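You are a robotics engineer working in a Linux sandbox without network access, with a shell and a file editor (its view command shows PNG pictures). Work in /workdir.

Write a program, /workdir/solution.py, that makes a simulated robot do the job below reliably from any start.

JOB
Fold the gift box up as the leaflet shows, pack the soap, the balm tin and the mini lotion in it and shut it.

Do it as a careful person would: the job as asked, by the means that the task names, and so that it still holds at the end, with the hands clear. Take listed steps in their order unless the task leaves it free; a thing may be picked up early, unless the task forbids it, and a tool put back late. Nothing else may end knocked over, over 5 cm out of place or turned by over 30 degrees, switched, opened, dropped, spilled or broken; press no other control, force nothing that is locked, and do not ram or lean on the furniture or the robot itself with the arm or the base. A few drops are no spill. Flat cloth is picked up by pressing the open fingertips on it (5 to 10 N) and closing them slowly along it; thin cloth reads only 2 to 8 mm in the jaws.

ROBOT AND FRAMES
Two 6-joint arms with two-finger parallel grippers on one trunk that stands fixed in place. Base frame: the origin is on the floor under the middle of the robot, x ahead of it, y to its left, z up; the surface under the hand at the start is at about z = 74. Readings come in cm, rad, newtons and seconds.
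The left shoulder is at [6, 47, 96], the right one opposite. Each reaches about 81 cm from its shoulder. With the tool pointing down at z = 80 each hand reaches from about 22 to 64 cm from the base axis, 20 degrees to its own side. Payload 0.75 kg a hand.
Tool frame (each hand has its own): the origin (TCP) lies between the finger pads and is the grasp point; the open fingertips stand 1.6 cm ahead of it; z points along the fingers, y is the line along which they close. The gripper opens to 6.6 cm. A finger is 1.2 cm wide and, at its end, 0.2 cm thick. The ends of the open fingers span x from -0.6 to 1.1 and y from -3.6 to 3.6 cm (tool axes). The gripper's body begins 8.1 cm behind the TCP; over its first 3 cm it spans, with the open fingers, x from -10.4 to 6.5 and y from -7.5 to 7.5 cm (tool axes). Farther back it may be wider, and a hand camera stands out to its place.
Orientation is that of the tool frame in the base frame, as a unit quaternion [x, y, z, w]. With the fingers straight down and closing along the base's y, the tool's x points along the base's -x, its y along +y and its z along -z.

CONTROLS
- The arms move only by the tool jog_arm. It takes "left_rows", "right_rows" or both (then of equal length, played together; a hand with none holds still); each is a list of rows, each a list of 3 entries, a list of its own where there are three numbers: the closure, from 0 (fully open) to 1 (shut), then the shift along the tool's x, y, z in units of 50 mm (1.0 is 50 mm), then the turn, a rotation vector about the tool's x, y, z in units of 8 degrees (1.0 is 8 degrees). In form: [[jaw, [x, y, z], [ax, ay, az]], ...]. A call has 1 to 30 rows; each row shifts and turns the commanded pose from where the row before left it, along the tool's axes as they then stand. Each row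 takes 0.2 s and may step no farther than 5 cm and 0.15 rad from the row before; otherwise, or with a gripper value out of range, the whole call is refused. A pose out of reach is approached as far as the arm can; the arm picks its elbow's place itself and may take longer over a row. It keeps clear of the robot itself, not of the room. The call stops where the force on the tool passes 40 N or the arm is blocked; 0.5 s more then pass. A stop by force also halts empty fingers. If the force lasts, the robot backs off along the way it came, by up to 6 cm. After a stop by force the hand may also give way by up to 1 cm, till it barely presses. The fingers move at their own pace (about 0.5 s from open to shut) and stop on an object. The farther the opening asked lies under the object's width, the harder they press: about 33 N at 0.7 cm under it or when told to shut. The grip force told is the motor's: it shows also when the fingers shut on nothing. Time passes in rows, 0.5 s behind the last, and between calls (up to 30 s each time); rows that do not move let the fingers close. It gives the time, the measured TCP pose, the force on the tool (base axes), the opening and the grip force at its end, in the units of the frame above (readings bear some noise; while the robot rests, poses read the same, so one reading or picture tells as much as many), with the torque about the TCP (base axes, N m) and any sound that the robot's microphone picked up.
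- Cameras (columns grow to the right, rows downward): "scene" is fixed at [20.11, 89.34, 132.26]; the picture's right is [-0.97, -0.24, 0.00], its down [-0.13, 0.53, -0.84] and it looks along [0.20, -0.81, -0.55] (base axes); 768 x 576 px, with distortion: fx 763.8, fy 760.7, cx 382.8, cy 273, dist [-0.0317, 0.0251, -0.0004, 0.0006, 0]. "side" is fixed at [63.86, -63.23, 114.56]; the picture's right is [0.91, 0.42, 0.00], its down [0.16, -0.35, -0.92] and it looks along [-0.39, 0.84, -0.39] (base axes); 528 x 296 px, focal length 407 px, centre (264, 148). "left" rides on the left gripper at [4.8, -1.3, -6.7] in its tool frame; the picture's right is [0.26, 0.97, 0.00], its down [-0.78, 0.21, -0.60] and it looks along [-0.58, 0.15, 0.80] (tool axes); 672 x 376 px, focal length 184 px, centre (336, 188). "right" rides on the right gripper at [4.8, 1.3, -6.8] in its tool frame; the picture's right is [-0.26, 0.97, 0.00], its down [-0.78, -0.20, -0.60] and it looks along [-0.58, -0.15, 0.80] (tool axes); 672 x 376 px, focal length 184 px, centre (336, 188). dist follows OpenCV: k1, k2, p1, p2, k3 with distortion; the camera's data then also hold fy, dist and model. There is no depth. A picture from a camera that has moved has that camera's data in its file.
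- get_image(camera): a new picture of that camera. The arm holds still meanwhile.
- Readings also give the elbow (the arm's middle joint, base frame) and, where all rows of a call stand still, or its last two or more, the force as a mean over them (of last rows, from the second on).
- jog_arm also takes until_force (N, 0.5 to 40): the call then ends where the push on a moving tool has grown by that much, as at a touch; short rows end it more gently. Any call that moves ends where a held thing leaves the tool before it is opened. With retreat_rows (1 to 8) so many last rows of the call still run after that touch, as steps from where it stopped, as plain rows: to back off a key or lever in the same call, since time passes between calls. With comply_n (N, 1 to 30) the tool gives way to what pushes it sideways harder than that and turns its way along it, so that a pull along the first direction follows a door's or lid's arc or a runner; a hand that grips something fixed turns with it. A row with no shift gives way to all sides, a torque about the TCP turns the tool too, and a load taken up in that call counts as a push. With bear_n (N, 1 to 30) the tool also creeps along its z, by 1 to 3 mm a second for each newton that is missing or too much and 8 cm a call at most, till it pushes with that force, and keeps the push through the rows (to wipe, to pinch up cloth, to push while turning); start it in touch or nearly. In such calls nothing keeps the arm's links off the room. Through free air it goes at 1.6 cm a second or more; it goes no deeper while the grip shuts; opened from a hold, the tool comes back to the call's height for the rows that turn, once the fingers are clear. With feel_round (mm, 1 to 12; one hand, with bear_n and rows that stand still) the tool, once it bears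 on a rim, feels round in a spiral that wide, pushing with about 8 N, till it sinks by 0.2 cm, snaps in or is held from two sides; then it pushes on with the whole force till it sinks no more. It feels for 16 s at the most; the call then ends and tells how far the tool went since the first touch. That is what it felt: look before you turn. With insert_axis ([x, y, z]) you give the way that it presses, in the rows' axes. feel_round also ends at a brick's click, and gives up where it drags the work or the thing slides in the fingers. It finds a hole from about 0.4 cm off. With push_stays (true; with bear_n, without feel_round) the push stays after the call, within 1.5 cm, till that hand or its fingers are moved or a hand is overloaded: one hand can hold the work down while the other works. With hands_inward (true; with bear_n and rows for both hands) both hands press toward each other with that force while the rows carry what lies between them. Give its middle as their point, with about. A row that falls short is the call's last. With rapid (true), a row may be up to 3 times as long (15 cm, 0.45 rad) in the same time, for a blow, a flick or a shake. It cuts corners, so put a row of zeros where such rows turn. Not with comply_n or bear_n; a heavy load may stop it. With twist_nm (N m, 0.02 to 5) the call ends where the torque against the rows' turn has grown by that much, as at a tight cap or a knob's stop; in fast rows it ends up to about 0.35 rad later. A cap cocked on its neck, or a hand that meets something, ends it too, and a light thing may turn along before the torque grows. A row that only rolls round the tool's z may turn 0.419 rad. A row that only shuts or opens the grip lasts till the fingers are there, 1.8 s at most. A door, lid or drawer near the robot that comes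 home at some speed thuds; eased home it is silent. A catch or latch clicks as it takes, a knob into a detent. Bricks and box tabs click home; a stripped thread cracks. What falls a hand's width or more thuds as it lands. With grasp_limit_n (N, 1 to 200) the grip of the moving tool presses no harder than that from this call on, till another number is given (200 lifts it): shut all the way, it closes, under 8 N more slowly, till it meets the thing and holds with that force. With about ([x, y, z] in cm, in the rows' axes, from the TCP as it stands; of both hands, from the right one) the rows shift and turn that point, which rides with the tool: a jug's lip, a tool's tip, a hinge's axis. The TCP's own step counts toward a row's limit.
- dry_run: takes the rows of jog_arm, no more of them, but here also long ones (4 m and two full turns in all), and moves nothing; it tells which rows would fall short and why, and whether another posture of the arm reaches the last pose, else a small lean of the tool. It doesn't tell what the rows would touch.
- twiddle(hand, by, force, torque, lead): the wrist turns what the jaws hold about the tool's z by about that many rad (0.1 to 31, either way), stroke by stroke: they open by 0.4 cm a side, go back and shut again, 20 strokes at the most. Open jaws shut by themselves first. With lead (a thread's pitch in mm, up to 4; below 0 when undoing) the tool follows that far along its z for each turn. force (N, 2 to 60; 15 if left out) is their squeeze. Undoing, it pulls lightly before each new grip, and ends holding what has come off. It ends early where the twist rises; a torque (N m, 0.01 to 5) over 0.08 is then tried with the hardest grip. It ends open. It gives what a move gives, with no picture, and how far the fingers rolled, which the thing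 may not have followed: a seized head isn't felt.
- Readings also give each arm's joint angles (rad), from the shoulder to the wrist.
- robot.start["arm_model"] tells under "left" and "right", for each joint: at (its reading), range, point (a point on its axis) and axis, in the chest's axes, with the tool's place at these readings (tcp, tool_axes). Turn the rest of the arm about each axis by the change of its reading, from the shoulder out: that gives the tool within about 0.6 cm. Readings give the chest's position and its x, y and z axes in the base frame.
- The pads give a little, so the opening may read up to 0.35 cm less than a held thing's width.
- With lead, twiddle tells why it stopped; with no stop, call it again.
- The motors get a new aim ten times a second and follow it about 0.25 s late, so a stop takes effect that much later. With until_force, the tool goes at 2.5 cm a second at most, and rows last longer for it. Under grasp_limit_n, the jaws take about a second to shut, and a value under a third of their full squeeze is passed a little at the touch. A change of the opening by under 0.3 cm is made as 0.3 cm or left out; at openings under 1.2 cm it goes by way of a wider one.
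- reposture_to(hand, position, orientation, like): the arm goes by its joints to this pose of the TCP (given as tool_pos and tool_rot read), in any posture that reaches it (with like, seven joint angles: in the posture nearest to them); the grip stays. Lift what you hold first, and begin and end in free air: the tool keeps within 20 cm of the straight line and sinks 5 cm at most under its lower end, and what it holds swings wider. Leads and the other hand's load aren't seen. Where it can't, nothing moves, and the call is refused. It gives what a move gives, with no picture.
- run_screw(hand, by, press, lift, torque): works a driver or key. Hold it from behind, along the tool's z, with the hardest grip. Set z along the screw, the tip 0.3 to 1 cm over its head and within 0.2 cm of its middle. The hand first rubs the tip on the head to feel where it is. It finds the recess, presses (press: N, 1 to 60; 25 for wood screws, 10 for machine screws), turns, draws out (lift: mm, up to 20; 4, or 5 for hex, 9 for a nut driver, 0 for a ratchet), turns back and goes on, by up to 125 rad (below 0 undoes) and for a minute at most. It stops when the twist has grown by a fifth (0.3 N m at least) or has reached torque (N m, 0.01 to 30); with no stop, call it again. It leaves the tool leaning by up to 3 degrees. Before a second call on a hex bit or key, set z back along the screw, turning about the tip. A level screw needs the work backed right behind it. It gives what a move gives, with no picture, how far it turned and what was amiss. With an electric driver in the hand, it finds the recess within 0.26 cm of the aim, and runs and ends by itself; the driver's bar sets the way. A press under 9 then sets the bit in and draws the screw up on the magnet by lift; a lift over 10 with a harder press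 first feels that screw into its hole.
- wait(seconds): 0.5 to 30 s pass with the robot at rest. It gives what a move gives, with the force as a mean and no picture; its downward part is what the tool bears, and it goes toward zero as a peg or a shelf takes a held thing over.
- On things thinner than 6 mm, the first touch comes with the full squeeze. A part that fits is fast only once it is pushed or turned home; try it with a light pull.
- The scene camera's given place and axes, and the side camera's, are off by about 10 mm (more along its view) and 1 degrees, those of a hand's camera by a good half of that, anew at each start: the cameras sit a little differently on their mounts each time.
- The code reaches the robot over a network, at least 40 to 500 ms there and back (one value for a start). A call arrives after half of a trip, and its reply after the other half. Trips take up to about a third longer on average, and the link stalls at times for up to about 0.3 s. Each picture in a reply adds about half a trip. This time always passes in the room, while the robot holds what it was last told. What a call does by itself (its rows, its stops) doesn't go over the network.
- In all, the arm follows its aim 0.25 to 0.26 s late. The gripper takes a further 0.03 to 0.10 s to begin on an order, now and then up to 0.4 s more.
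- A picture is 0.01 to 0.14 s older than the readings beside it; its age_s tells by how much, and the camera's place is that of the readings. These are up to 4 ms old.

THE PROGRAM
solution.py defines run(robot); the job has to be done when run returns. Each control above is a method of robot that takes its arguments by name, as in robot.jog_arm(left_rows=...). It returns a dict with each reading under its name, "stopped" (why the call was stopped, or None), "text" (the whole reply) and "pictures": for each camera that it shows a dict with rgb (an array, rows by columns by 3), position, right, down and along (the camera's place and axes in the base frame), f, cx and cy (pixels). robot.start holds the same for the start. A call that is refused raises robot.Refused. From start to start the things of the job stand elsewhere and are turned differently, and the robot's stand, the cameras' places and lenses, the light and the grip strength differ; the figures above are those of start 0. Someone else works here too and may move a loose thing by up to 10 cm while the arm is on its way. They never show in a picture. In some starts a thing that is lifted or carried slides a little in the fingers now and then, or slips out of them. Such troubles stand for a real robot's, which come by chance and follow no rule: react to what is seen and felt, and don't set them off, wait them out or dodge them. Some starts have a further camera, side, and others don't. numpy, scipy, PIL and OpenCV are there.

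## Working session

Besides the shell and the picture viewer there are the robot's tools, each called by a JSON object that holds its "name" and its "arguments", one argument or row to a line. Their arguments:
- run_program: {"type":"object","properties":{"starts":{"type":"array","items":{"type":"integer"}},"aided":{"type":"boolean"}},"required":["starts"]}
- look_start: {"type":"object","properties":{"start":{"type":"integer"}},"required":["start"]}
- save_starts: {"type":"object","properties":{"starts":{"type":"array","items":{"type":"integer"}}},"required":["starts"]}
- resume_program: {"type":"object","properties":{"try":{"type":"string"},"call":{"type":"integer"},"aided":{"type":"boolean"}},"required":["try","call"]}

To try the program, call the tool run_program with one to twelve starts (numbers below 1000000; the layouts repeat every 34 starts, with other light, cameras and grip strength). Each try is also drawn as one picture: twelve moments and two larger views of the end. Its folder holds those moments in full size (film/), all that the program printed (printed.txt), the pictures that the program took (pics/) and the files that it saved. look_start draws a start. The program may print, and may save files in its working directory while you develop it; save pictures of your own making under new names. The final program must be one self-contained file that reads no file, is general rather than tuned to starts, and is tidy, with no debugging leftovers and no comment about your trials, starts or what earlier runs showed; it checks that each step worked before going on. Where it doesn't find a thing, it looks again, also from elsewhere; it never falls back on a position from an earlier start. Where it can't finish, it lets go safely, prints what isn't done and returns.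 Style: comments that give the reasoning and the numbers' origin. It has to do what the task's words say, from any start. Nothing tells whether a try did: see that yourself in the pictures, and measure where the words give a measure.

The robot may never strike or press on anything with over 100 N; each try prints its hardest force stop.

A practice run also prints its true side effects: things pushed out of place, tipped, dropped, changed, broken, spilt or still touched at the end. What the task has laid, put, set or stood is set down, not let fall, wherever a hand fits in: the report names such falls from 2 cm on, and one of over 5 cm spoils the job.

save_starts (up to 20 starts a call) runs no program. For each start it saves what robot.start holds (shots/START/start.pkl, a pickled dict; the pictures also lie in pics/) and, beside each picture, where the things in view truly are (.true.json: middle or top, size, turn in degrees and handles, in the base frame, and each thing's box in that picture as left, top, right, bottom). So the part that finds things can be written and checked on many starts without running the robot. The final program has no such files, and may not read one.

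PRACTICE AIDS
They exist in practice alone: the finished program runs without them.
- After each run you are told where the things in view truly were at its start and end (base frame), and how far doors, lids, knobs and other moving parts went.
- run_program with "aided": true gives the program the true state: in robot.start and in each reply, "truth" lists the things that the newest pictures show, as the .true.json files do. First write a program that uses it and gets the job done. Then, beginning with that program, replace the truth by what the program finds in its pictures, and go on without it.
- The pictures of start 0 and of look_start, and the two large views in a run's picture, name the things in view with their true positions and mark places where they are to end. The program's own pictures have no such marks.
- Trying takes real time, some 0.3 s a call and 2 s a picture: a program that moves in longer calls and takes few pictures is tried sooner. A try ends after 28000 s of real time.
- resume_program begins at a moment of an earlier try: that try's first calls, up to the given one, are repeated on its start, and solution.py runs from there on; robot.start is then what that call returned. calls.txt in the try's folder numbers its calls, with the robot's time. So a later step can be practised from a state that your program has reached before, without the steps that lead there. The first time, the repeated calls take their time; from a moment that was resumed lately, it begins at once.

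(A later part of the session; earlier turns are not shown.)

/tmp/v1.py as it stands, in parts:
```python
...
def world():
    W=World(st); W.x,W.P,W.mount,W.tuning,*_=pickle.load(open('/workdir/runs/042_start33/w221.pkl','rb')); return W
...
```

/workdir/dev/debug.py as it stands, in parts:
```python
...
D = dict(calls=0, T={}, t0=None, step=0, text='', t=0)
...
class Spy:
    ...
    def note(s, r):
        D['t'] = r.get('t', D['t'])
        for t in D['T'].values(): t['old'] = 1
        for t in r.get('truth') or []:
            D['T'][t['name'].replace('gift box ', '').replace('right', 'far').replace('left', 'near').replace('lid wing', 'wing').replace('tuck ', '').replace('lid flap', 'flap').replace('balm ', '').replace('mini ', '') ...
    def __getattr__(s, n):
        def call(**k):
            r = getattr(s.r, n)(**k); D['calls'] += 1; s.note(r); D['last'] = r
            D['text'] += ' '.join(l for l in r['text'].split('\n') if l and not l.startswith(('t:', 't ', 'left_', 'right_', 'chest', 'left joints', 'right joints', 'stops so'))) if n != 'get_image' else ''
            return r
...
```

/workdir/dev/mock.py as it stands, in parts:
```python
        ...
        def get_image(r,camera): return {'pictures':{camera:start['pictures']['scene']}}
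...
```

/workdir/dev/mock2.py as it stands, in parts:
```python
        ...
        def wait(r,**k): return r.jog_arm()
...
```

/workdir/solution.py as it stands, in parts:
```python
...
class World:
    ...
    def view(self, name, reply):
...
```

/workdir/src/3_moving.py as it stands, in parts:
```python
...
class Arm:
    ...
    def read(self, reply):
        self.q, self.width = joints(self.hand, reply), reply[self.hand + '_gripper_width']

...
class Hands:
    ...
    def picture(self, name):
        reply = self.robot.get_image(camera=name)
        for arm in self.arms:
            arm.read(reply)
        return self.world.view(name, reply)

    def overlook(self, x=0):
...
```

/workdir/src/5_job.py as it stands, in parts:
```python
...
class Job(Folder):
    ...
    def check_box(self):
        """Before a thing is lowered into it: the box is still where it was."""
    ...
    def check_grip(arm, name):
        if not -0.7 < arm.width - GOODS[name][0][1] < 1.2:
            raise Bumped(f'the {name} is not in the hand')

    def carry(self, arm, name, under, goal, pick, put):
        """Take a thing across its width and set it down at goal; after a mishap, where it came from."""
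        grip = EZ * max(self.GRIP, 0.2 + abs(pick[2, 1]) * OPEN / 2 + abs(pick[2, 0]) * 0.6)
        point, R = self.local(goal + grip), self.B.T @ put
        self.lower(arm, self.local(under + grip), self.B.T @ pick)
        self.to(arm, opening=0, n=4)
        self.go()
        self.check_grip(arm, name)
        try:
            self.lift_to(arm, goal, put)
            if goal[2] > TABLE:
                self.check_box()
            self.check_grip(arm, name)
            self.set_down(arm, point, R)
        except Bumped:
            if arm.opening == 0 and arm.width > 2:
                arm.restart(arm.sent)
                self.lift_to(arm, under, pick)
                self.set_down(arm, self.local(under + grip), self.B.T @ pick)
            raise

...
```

```bash
cd /workdir; cat src/2_vision.py; cat dev/sum; cat dev/ls; cat dev/x_slip.py
```

```text
# -------------------------------------------------------------------------------------------- seeing the card

def camera(picture):
    """A picture with its camera's place p, its axes R, and the colour measures that tell card from the rest."""
    u, _, v = np.linalg.svd(np.column_stack([picture['right'], picture['down'], picture['along']]))
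    r, g, b = np.moveaxis(picture['rgb'].astype(np.float32), -1, 0)
    # The card's redness is 0.3 or more in any light; table, board and cut edges stay under 0.15.
    return dict(picture, p=V(*picture['position']), R=u @ v, tone=np.dstack([r - g, (r - g) / (r + g + b + 12), g]))


def project(cam, points):
    d = (points - cam['p']) @ cam['R']
    z = np.maximum(d[..., 2], 0.3)
    x, y = d[..., 0] / z, d[..., 1] / z
    if 'dist' in cam:
        k1, k2, p1, p2, k3 = cam['dist']
        r = np.minimum(x * x + y * y, 1)
        g = 1 + k1 * r + k2 * r**2 + k3 * r**3
        x, y = x * g + 2 * p1 * x * y + p2 * (r + 2 * x * x), y * g + p1 * (r + 2 * y * y) + 2 * p2 * x * y
    return np.stack([cam['cx'] + cam['f'] * x, cam['cy'] + cam.get('fy', cam['f']) * y], -1)


def top_view(cam, image, centre, span, step):
    """The image as seen from straight above on the level plane through centre, and each cell's place."""
    ticks = np.arange(-int(span / step), int(span / step) + 1) * step
    x, y = np.meshgrid(ticks, ticks)
    cells = centre + np.dstack([x, y, 0 * x])
    return cv2.remap(image, project(cam, cells).astype(np.float32), None, cv2.INTER_LINEAR), cells


def is_red(tone):
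    return tone[..., 1] > 0.2


def is_backdrop(tone):
    """Neither card nor the robot, which is dark and may hide card."""
    return (tone[..., 1] < 0.12) & (tone[..., 2] > 45)


def is_table(tone):
    return (tone[..., 1] < -0.015) & (tone[..., 2] > 45)


def fill(mask, corners):
    cv2.fillConvexPoly(mask, cv2.convexHull((corners.clip(-8e3, 8e3) * 4).astype(np.int32)), 1, shift=2)


def silhouette(cam, poses):
    mask = np.zeros(cam['rgb'].shape[:2], np.uint8)
    for corners in slabs(poses):
        if ((corners - cam['p']) @ cam['R'][:, 2]).min() < 1:       # keep what lies before the lens
            corners = np.linspace(corners, np.roll(corners, -1, 0), 12).reshape(-1, 3)
            corners = corners[(corners - cam['p']) @ cam['R'][:, 2] > 1]
        if len(corners) > 2:
            fill(mask, project(cam, corners))
    return mask


def unhidden(cam, poses, points):
    """Which points have no card before them; the last 0.4 cm are their own panel."""
    clear = np.ones(len(points), bool)
    for k, (R, t) in enumerate(poses.values()):
        eye = (cam['p'] - t) @ R
        rays = (points - cam['p']) @ R
        share = -eye[2] / (rays[:, 2] + 1e-9)
        before = (share > 0) & ((1 - share) * np.linalg.norm(rays, axis=1) > 0.4)
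        clear &= ~(before & within(k, eye + rays * share[:, None]))
    return clear


def expected_edges(cam, poses, clearance):
    """The rim points that should show: as the border of the red, or as a brown cut edge with red on both sides.

    Gives their indices, places, pixels, the outward normals in the picture, and which are of the second kind.
    """
    Rs, shifts = (V(*part)[OWNER] for part in zip(*poses.values()))
    rim, along, outward = (np.einsum('nij,nj->ni', Rs, v) for v in (RIM, ALONG, OUTWARD))
    points = rim + shifts
    uv = project(cam, points)
    normal = (project(cam, points + 0.05 * along) - uv)[:, ::-1] * (1, -1)
    normal /= np.linalg.norm(normal, axis=1, keepdims=True) + 1e-9

    def across(shift):
        return ((project(cam, points + shift) - uv) * normal).sum(1)

    normal *= np.sign(across(0.05 * outward))[:, None]
    face, to_eye = Rs[:, :, 2] * CARD / 2, cam['p'] - points
    half_width = across(face)
    mask = silhouette(cam, poses)
    size = np.array(mask.shape[::-1])

    def covered(pixels):
        at = np.rint(uv + normal * (np.abs(half_width) + abs(pixels))[:, None] * np.sign(pixels)).astype(int)
        return mask[tuple(at.clip(0, size - 1).T[::-1])] > 0

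    in_view = (-to_eye @ cam['R'][:, 2] > 3) & (uv > 5).all(1) & (uv < size - 6).all(1)
    border = in_view & ~(covered(2.2) | covered(4) | covered(max(4, clearance)))
    line = (in_view & IS_CUT & ((outward * to_eye).sum(1) > 0) & (np.abs(half_width) > 0.45)
            & covered(3) & covered(-3) & unhidden(cam, poses, points))
    # At a cut edge the red ends with the face that is in sight, at a crease with the outer one.
    side = np.where(IS_CUT, np.sign((face * to_eye).sum(1)), np.sign(half_width)) * border
    i = np.flatnonzero(border | line)
    points = (points + face * side[:, None])[i]
    return i, points, project(cam, points), normal[i], line[i]


def across_edges(cam, uv, normal, steps):
    """The picture's tone at these steps along each normal."""
    at = (uv[:, None] + steps[None, :, None] * normal[:, None]).astype(np.float32)
    return cv2.remap(cam['tone'], at, None, cv2.INTER_LINEAR, borderMode=cv2.BORDER_REPLICATE)


def find_edges(cam, uv, normal, line, reach):
    """Search the picture along each normal: how many pixels off the edge truly lies, and whether it was found."""
    steps = np.arange(-reach - 3, reach + 4.0)
    tone = across_edges(cam, uv, normal, steps)
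    excess, red = tone[..., 0], tone[..., 1]
    step = (excess[:, 2:-4] - excess[:, 4:-2]) / 6 * (
        is_red(tone[:, :-6]) & is_backdrop(tone[:, 6:]) & (red[:, 5:-1] < 0.14))
    dip = (np.minimum(red[:, :-6], red[:, 6:]) - red[:, 3:-3]) / 0.07 * (is_red(tone[:, :-6]) & is_red(tone[:, 6:]))
    strength = np.where(line[:, None], dip, step) * np.exp(-0.5 * (steps[3:-3] / reach) ** 2)
    best, row = strength.argmax(1), np.arange(len(uv))[:, None]
    window = best[:, None] + np.arange(7)
    excess, red = excess[row, window], red[row, window]
    fall = np.maximum(excess[:, :-1] - excess[:, 1:], 0)
    depth = np.maximum(red[:, [0, 6]].min(1, keepdims=True) - red, 0)
    fine = np.where(line, depth @ np.arange(-3, 4) / (depth.sum(1) + 1e-6),
                    fall @ np.arange(-2.5, 3) / (fall.sum(1) + 1e-6))
    return steps[best + 3] + fine, strength.max(1) > 1


def evidence(cam, poses):
    """How many of the expected edge points the picture bears out, and how many it belies with even red or table."""
    _, _, uv, normal, line = expected_edges(cam, poses, 3)
    if not len(uv):
        return 0, 0
    found, tone = find_edges(cam, uv, normal, line, 3)[1], across_edges(cam, uv, normal, np.arange(-3, 4.0))
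    return found.sum(), (~found & (is_red(tone).all(1) | is_table(tone).all(1))).sum()


class World:
    """A Kalman estimate of all that the pictures tell, as one vector x with covariance P.

    Per arm: 6 joint offsets, a shift, and 6 errors of the camera's mount. Then the scene camera's 6 errors, the
    box (place, tilt, heading), the angles of the 14 creases, and 6 errors of the present picture alone.
    """
    AT = {'left': 0, 'right': 15, 'scene': 30}
    BOX, FOLD, OWN = 36, 42, 56
    NEAR, WIDE = (14, 9, 6, 4, 3, 2), (50, 36, 24, 16, 10, 6, 4, 3, 2)      # pixels searched, round by round

    def __init__(self, start):
        self.mount = {}
        for hand in SHOULDER:
            cam = camera(start['pictures'][hand])
            p, R, _ = forward(hand, joints(hand, start))
            self.mount[hand] = (cam['p'] - p) @ R, R.T @ cam['R']
        self.forget()

    def forget(self):
        # Spreads as the task gives them: a hand is 2 to 6 degrees off, the scene camera 1 cm and 1 degree, a
        # hand's camera half of that.
        arm = np.r_[np.radians([1.5, 1.2, 1.5, 3.5, 2, 2.5]), 0.25, 0.25, 0.4, [0.45] * 3, [0.009] * 3]
        spread = np.r_[arm, arm, [1.2] * 3, [0.015] * 3, 3, 3, 0.02, 0.001, 0.001, 0.1, [0.1] * 14, [1] * 6]
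        self.x, self.P = np.zeros(len(spread)), np.diag(spread**2)
        self.put((42, 10, TABLE), 0)        # the middle of the reach, where the search begins
        self.calibrating = True

    def box(self, x=None):
        """The box frame's origin and axes."""
        b = (self.x if x is None else x)[self.BOX:self.FOLD]
        return b[:3].copy(), turn((b[3], b[4], 0)) @ turn(EZ * b[5])

    @property
    def yaw(self):
        return math.degrees(self.x[self.BOX + 5])

    def poses(self, x):
        return fold_up(*self.box(x), x[self.FOLD:self.OWN])

    def angle(self, crease):
        return self.x[self.FOLD + CREASES.index(crease)]

    def doubt(self, first, spreads):
        for i, spread in enumerate(spreads, first):
            self.P[i, :] = self.P[:, i] = 0
            self.P[i, i] = spread**2

    def folded(self, crease, angle, spread):
        self.x[self.FOLD + CREASES.index(crease)] = angle
        self.doubt(self.FOLD + CREASES.index(crease), [spread])

    def put(self, origin, yaw, tilt=0):
        self.x[self.BOX:self.FOLD] = *origin, *np.radians([tilt * cosd(yaw), tilt * sind(yaw), yaw])

    def moved(self, cm, degrees, held=False):
        """A box in a pinch may stand 3 mm and 2 degrees off what is meant; a free one lies flat."""
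        if not held:
            self.put((*self.box()[0][:2], TABLE), self.yaw)
        self.doubt(self.BOX, (cm, cm, *((0.25, 0.03, 0.03) if held else (0.02, 0.001, 0.001)), math.radians(degrees)))

    def corrected(self, cam, x):
        """The camera where x puts it, and how its place and turn depend on x."""
        name = cam['name']
        i = self.AT[name]
        A = np.zeros((6, len(x)))
        A[:, self.OWN:] = np.eye(6)
        if name == 'scene':
            p, R = cam['told'][0] + x[i:i + 3], turn(x[i + 3:i + 6]) @ cam['told'][1]
            A[:, i:i + 6] = np.eye(6)
        else:
            tcp, tool, J = forward(name, cam['told'] + x[i:i + 6])
            offset, axes = self.mount[name]
            lever = tool @ (offset + x[i + 9:i + 12])
            p, R = tcp + x[i + 6:i + 9] + lever, tool @ turn(x[i + 12:i + 15]) @ axes
            J[:3] += np.cross(J[3:].T, lever).T
            A[:, i:i + 6], A[:3, i + 6:i + 9], A[:3, i + 9:i + 12], A[3:, i + 12:i + 15] = J, np.eye(3), tool, tool
        return dict(cam, p=p + x[self.OWN:self.OWN + 3], R=turn(x[self.OWN + 3:]) @ R), A

    def view(self, name, reply):
        cam = camera(reply['pictures'][name])
        told = cam['p'], cam['R']
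        if name != 'scene':         # a hand camera's place stands for the joint readings of that moment
            offset, axes = self.mount[name]
            tool = cam['R'] @ axes.T
            told = inverse(name, cam['p'] - tool @ offset, tool)
        self.x[self.OWN:] = 0
        return self.corrected(dict(cam, name=name, told=told), self.x)[0]

    def fit(self, cam, reaches=NEAR, rough=False):
        """Pull the model's edges onto the picture's. Nothing is changed unless they then agree."""
        self.x[self.OWN:] = 0
        self.doubt(self.OWN, np.repeat([0.07, 0.002], 3) * (0.3 if cam['name'] == 'scene' else 1))
        free = np.arange(0 if self.calibrating else self.BOX, len(self.x))
        prior, x = np.linalg.inv(self.P[np.ix_(free, free)]), self.x.copy()
        for reach in reaches:
            cam, A = self.corrected(cam, x)
            poses = self.poses(x)
            i, points, uv, normal, line = expected_edges(cam, poses, 0.6 * reach)
            if len(i) < 20:
                return False
            off, found = find_edges(cam, uv, normal, line, reach)
            found &= ~line | (reach < 10)       # thin lines are too alike for a wide search
            if found.sum() < 20:
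                return False
            i, points, uv, normal, off = (a[found] for a in (i, points, uv, normal, off))
            slope = np.stack([((project(cam, points + 0.01 * e) - uv) * normal).sum(1) / 0.01 for e in np.eye(3)], 1)
            J = -np.c_[slope, np.cross(points - cam['p'], slope)] @ A
            J[:, self.BOX:self.FOLD] = np.c_[slope, np.cross(points - self.box(x)[0], slope)]
            for k, crease in enumerate(CREASES):
                (R, t), (_, point, axis, _) = poses[crease], PANELS[crease]
                J[:, self.FOLD + k] = MOVES_WITH[i, k] * np.radians(np.cross(points - t - R @ point, slope) @ R @ axis)
            J, step, noise = J[:, free], np.zeros(len(free)), max(0.5, reach / 4)
            for _ in range(5):                  # least squares, with outliers weighted down
                weight = 1 / (1 + ((off - J @ step) / (1.5 * noise)) ** 2) / (2 * noise) ** 2
                H = J.T @ (J * weight[:, None]) + prior
                step = np.linalg.solve(H, J.T @ (weight * off) - prior @ (x - self.x)[free])
            x[free] += step
        agree = np.abs(off - J @ step) < 1
        borne_out, belied = evidence(self.corrected(cam, x)[0], self.poses(x))
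        least_share, most_belied = (0.45, 0.7) if rough else (0.6, 0.35)
        if agree.sum() < 40 or agree.mean() < least_share or belied > most_belied * borne_out:
            return False
        self.x = x
        self.P[np.ix_(free, free)] = np.linalg.inv(H)
        return True

    def misfit(self, cam, x):
        """A point for each edge point that is belied, and for each 0.5 square cm of red or table out of place.

        Those borne out count for less, since one edge of the picture may bear out several of the model.
        """
        poses, tone = self.poses(x), cam['tone']
        wrong = np.where(silhouette(cam, poses), is_table(tone), is_red(tone) & (tone[..., 0] > 12)).sum()
        borne_out, belied = evidence(cam, poses)
        return belied - 0.3 * borne_out + wrong * (norm(self.box()[0] - cam['p']) / cam['f']) ** 2 / 0.5

    def sweep(self, cams, crease, angles):
        """Set a crease whose angle is unknown to the one that explains the pictures best."""
        k, x = self.FOLD + CREASES.index(crease), self.x.copy()
        costs = [sum(self.misfit(cam, x) for cam in cams) + 0.05 * abs(x[k] - self.x[k]) for x[k] in angles]
        self.folded(crease, angles[int(np.argmin(costs))], 4)

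    def explain(self, cams, doubts, wide):
        """Fit the model to all pictures, with the doubtful creases looked for over their spans.

        Rough rounds come first: a crease is judged well only once the box itself is in place.
        """
        x, P = self.x.copy(), self.P.copy()
        for rough, sought in ((True, {}), (True, doubts), (False, doubts)):
            self.P, fitted = P.copy(), False
            for crease, (low, high) in sought.items():
                self.sweep(cams, crease, np.arange(low, high + 1, 4.0))
            for cam in cams:
                fitted |= self.fit(cam, self.WIDE[1:] if wide and not fitted else self.NEAR, rough)
            wide &= not fitted
        if not fitted:
            self.x, self.P = x, P
        return fitted

    def find_box(self, cam, span, swing):
        """Slide and turn the card's outline over the red on the table, this far from where it is thought to be."""
        step, middle = 0.5, V(*self.box()[0][:2], TABLE + CARD)
        tone, cells = top_view(cam, cam['tone'], middle, span + 30, step)
        votes = is_red(tone).astype(np.float32) - is_backdrop(tone)
        x, best = self.x.copy(), (0.4, None, None)      # 0.4: the least share of the outline that has to show
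        for yaw in self.yaw + np.arange(-swing, swing, 3):
            x[self.BOX + 5] = math.radians(yaw)
            shape = np.zeros((161, 161), np.uint8)
            for corners in slabs(self.poses(x)):
                rays = corners - cam['p']
                shadow = cam['p'] + rays * (middle[2] - cam['p'][2]) / rays[:, 2:]
                fill(shape, (shadow - middle)[:, :2] / step + 80)
            kernel = (2.0 * shape - cv2.dilate(shape, np.ones((7, 7)))) / shape.sum()
            score = cv2.filter2D(votes, -1, kernel, borderType=cv2.BORDER_CONSTANT)
            score[np.abs(cells - middle).max(-1) > span] = 0
            if score.max() > best[0]:
                best = score.max(), cells.reshape(-1, 3)[score.argmax()], yaw
        if best[1] is not None:
            self.put(*best[1:])
            self.moved(3, 6)
        return best[1] is not None


# ------------------------------------------------------------------------------------------- seeing the goods
# Per thing: length, width and height, and a drawing of its top as layers (from, to, width, colour) along its
# length. A layer without width is a disc.

GOODS = {
    'soap': ((7.5, 4.8, 2.2), [(-3.65, 3.65, 4.6, (178, 142, 150)), (-2.75, 2.75, 3.35, (207, 199, 175))]),
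    'tin': ((4.9, 4.9, 2.0), [(0, 2.35, 0, (150, 152, 135)), (0, 1.87, 0, (58, 86, 65))]),
    'lotion': ((10.1, 3.8, 2.2), [(-4.95, 3, 3.6, (195, 120, 62)), (3, 5, 3.4, (214, 202, 177)),
                                  (-3.85, 2.3, 2.7, (216, 206, 182)), (-0.8, 0, 1.4, (217, 168, 120))])}
SYMMETRY = {'lotion': 360, 'tin': 1, 'soap': 180}       # degrees after which the top looks the same


def tints(rgb):
    """Brightness and two hues as logarithms, so that light and colour cast only add a constant."""
    r, g, b = np.moveaxis(np.log(rgb.astype(np.float32) + 12), -1, 0)
    return np.dstack([(r + g + b) / 3, 2 * (r - g), 2 * (b - g)])


def drawing(name, yaw, step):
    """The top's tints, slightly blurred as a camera shows them, and weights that cover the top alone."""
    size, layers = GOODS[name]
    n = int(0.56 * size[0] / step)
    x, y = np.meshgrid(*[np.arange(-3 * n - 1, 3 * n + 2) * step / 3] * 2)
    u, v = x * cosd(yaw) + y * sind(yaw), y * cosd(yaw) - x * sind(yaw)
    rgba = np.zeros((*x.shape, 4), np.float32)
    for a, b, width, colour in layers:
        rgba[(u > a) & (u < b) & (abs(v) < width / 2) if width else np.hypot(u, v) < b] = (*colour, 1)
    rgba = cv2.resize(rgba, (2 * n + 1, 2 * n + 1), interpolation=cv2.INTER_AREA)
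    soft, top = cv2.GaussianBlur(rgba, (0, 0), 0.14 / step), (rgba[..., 3] > 0.6).astype(np.float32)
    return tints(soft[..., :3] / np.maximum(soft[..., 3:], 0.01)), top / top.sum()


def match(cam, name, centre, span, step, yaws):
    """The best correlation of the drawing with the picture, less tolls for the wrong hue and for what is hidden.

    Gives the score, the place and the yaw. What is nearly black is a finger, or lies outside the picture.
    """
    blur = 0.08 * cam['f'] / norm(centre - cam['p'])        # the drawings leave out print finer than 2 mm
    rgb, cells = top_view(cam, cv2.GaussianBlur(cam['rgb'], (0, 0), blur), centre, span + 6, step)
    shown = cv2.erode((rgb.max(2) > 42).astype(np.float32), np.ones((2 * int(0.3 / step) + 1,) * 2))
    seen, best = np.moveaxis(tints(rgb), -1, 0) * shown, (-9, centre, 0)
    for yaw in yaws:
        drawn, weights = drawing(name, yaw, step)
        drawn = np.moveaxis(drawn, -1, 0)
        share = np.maximum(cv2.filter2D(shown, -1, weights), 0.01)

        def mean(image, pattern=1):
            return cv2.filter2D(image, -1, weights * pattern) / share

        level, due = V(*map(mean, seen)), V(*(mean(shown, tint) for tint in drawn))
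        contrast = np.maximum(mean((seen**2).sum(0)) - (level**2).sum(0), 0)
        own = np.maximum(mean(shown, (drawn**2).sum(0)) - (due**2).sum(0), 1e-3)
        shared = sum(map(mean, seen, drawn)) - (level * due).sum(0)
        score = shared / np.sqrt(own * (contrast + 0.05 * own)) - 0.4 * ((level - due)[1:] ** 2).sum(0)
        score -= 0.5 * (1 - share)
        score[(np.abs(cells - centre).max(-1) > span) | (share < 0.6)] = -9
        if score.max() > best[0]:
            best = score.max(), cells.reshape(-1, 3)[score.argmax()], yaw
    return best


def find_good(cam, name, around, span, least=0.55):
    """The point under a thing's middle and its heading, if it lies within span of a point at that height; else None.

    A top in full view scores about 0.8, one in the hand's shadow 0.5 or more, anything else under 0.5.
    """
    height = EZ * GOODS[name][0][2]
    _, top, yaw = match(cam, name, around + height, span, 0.3, range(0, SYMMETRY[name], 10))
    score, top, yaw = match(cam, name, top, 0.6, 0.1, yaw + np.arange(-7.5, 8, 1.5))
    return (top - height, yaw) if score > least else None


def find_lying(cam, name, around, span):
    """The same for a thing that may lie on the board, the table or the box's floor: the colour round it tells."""
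    found = (find_good(cam, name, V(*around[:2], BOARD), span) or find_good(cam, name, V(*around[:2], TABLE), span))
    if found:
        (length, width, _), (under, yaw) = GOODS[name][0], found
        tone, cells = top_view(cam, cam['tone'], V(*under[:2], TABLE), 8, 0.25)
        gap = (np.abs((cells - under) @ rz(yaw))[..., :2] - (length / 2, width / 2)).max(-1)
        tone = tone[(gap > 0.5) & (gap < 2)]
        red, table, other = is_red(tone).sum(), is_table(tone).sum(), is_backdrop(tone).sum()
        z = TABLE + CARD if red > other else TABLE if table > 0.55 * other else BOARD
        found = find_good(cam, name, V(*under[:2], z), 2) or found
    return found

#!/bin/bash
# sum RUNPREFIX: what was not plain sailing
cd /workdir; for r in runs/$1*; do echo "## $r"; awk '/^-- /{k=$0; sub(/^-- #[0-9]+ t=[0-9]+ /,"",k); if(k==p)print substr($0,1,70); p=k} /^STOP|^FINI|BUMP|OFF|stopped in|thud|!.* at /{s=$0; sub(/\|.*(stopped in|heard|BUMP)/,"| &",s); if($0~/BUMP/){i=index($0,"BUMP"); print substr($0,1,60),substr($0,i,90)} else {sub(/ \|.*/,""); print substr($0,1,150)}}' $r/log.txt; done
#!/bin/bash
# ls rundir [from-pattern] : short log
cat $1/log.txt | sed -E 's/(fbe|nbe|ffe|nfe|fs|ns)=-?[0-9]+\?? //g; s/(fw|gw|nw)=(8[6-9]|9[0-2])\?? //g; s/iw=(9[7-9]|10[0-2])\?? //; s/wt=(7[7-9]|8[0-2])\?? //' | sed -n "/${2:-==}/,/${3:-XXXX}/p" | cut -c1-${W:-190}
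_to0=Hands.to; _n=[0]
def _to(s,arm,point=None,R=None,*a,**k):
    _to0(s,arm,point,R,*a,**k)
    if sys._getframe(1).f_code.co_name=='swing' and s.STEPS[D['step']]=='crease_front':
        _n[0]+=1
        if _n[0]==3:
            s.go(); _to0(s,arm,opening=0.9,n=3); s.go(); _to0(s,arm,opening=0,n=3); s.go()
Hands.to=_to
```

```bash
cd /workdir; python3 - <<'E'
import re
p='src/3_moving.py'; s=open(p).read()
s=s.replace("""        reply = self.robot.get_image(camera=name)
        for arm in self.arms:
            arm.read(reply)
        return self.world.view(name, reply)
""","""        return self.world.view(name, self.robot.get_image(camera=name))
""")
open(p,'w').write(s)
p='dev/debug.py'; s=open(p).read()
s=s.replace("s.note(r); D['last'] = r\n","s.note(r); D['last'] = r if n != 'get_image' else D.get('last')\n")
open(p,'w').write(s)
p='src/5_job.py'; s=open(p).read()
s=s.replace("""                self.check_box()
            self.check_grip(arm, name)
""","""                self.check_box()
            arm.read(self.robot.wait(seconds=0.5))
            self.check_grip(arm, name)
""")
open(p,'w').write(s)
E
dev/mk; grep -n "D\['last'\] =" solution.py | head
```

```text
1798:            r = getattr(s.r, n)(**k); D['calls'] += 1; s.note(r); D['last'] = r if n != 'get_image' else D.get('last')
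```

{"name": "run_program", "arguments": {
  "starts": [136],
  "aided": true
}}

```text
start 136: the program ran to its end; ended at 905 s after 464 calls; force stops 0; side effects: none; picture: runs/070_start136/film.png
truly, at the start (base frame, cm): gift box middle [37.6, 21.3, 74.1], turned 46.0 degrees; soap middle [49.8, -13.6, 75.9], turned -100.0 degrees; gift box inside top [37.5, 21.4, 74.3], turned 46.0 degrees; balm tin middle [41.1, -12.2, 75.8], turned -116.0 degrees; mini lotion middle [32.9, -8.8, 75.9], turned -21.0 degrees; parts board middle [41.4, -11.2, 74.4], turned -106.0 degrees; gift box front wall middle [44.4, 14.8, 74.1], turned to -0.0 degrees (shut 90.0, open 0.0); gift box left side middle [30.0, 13.3, 74.1], turned to 0.0 degrees (shut 90.0, open 0.0); gift box back wall middle [30.9, 27.7, 74.1], turned to -0.0 degrees (shut 90.0, open 0.0); gift box wall top middle [46.3, 12.9, 74.1], turned to -0.0 degrees (shut 90.0, open 0.0); gift box right side middle [45.2, 29.3, 74.1], turned to 0.0 degrees (shut 90.0, open 0.0); gift box left front ear middle [36.9, 6.7, 74.1], turned to -0.0 degrees (shut 90.0, open 0.0); gift box left back ear middle [23.3, 19.7, 74.1], turned to 0.0 degrees (shut 90.0, open 0.0); gift box inner wall middle [48.3, 11.1, 74.1], turned to 0.0 degrees (shut 90.0, open 0.0); gift box right front ear middle [52.1, 22.7, 74.1], turned to -0.0 degrees (shut 90.0, open 0.0); gift box right back ear middle [38.5, 35.7, 74.1], turned to 0.0 degrees (shut 90.0, open 0.0)
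truly, at the end (base frame, cm): gift box middle [40.0, 17.2, 74.1], turned 14.0 degrees; soap middle [37.5, 14.6, 75.4], turned 10.0 degrees; gift box inside top [39.9, 17.3, 74.3], turned 14.0 degrees; balm tin middle [44.6, 17.1, 75.3], turned -26.0 degrees; mini lotion middle [39.6, 21.2, 75.4], turned 103.0 degrees; gift box back wall middle [38.3, 24.0, 76.6], turned to 87.4 degrees (shut 90.0, open 0.0); parts board middle [41.4, -11.2, 74.4], turned -106.0 degrees; gift box left back ear middle [32.6, 22.2, 76.6], turned to 89.4 degrees (shut 90.0, open 0.0); gift box right back ear middle [44.2, 25.0, 76.6], turned to 89.4 degrees (shut 90.0, open 0.0); gift box lid middle [39.8, 17.9, 78.9], turned to 92.8 degrees (shut 90.0, open 0.0); gift box left lid wing middle [31.8, 15.6, 77.1], turned to 87.7 degrees (shut 90.0, open 0.0); gift box left side middle [31.5, 15.1, 76.6], turned to 89.2 degrees (shut 90.0, open 0.0); gift box right lid wing middle [47.9, 19.6, 77.1], turned to 87.7 degrees (shut 90.0, open 0.0); gift box right side middle [48.4, 19.3, 76.6], turned to 89.2 degrees (shut 90.0, open 0.0); gift box wall top middle [41.5, 10.8, 79.0], turned to 86.2 degrees (shut 90.0, open 0.0); gift box lid flap middle [41.3, 11.6, 76.9], turned to 86.8 degrees (shut 90.0, open 0.0)
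truly, parts that move: gift box front wall turns from 90 (shut) to 0 (open) degrees: -0 at the start, -3.5 to 90.6 on the way, 89.4 at the end; gift box left side turns from 90 (shut) to 0 (open) degrees: 0 at the start, 0 to 143.7 on the way, 89.2 at the end; gift box back wall turns from 90 (shut) to 0 (open) degrees: -0 at the start, -1.3 to 90.5 on the way, 87.4 at the end; gift box wall top turns from 90 (shut) to 0 (open) degrees: -0 at the start, -0.3 to 97.7 on the way, 86.2 at the end; gift box right side turns from 90 (shut) to 0 (open) degrees: 0 at the start, 0 to 142.5 on the way, 89.2 at the end; gift box left front ear turns from 90 (shut) to 0 (open) degrees: -0 at the start, -21.4 to 150.5 on the way, 89.6 at the end; gift box left back ear turns from 90 (shut) to 0 (open) degrees: 0 at the start, -21.4 to 150.2 on the way, 89.4 at the end; gift box inner wall turns from 90 (shut) to 0 (open) degrees: 0 at the start, 0 to 110.7 on the way, 92.9 at the end
finished
```

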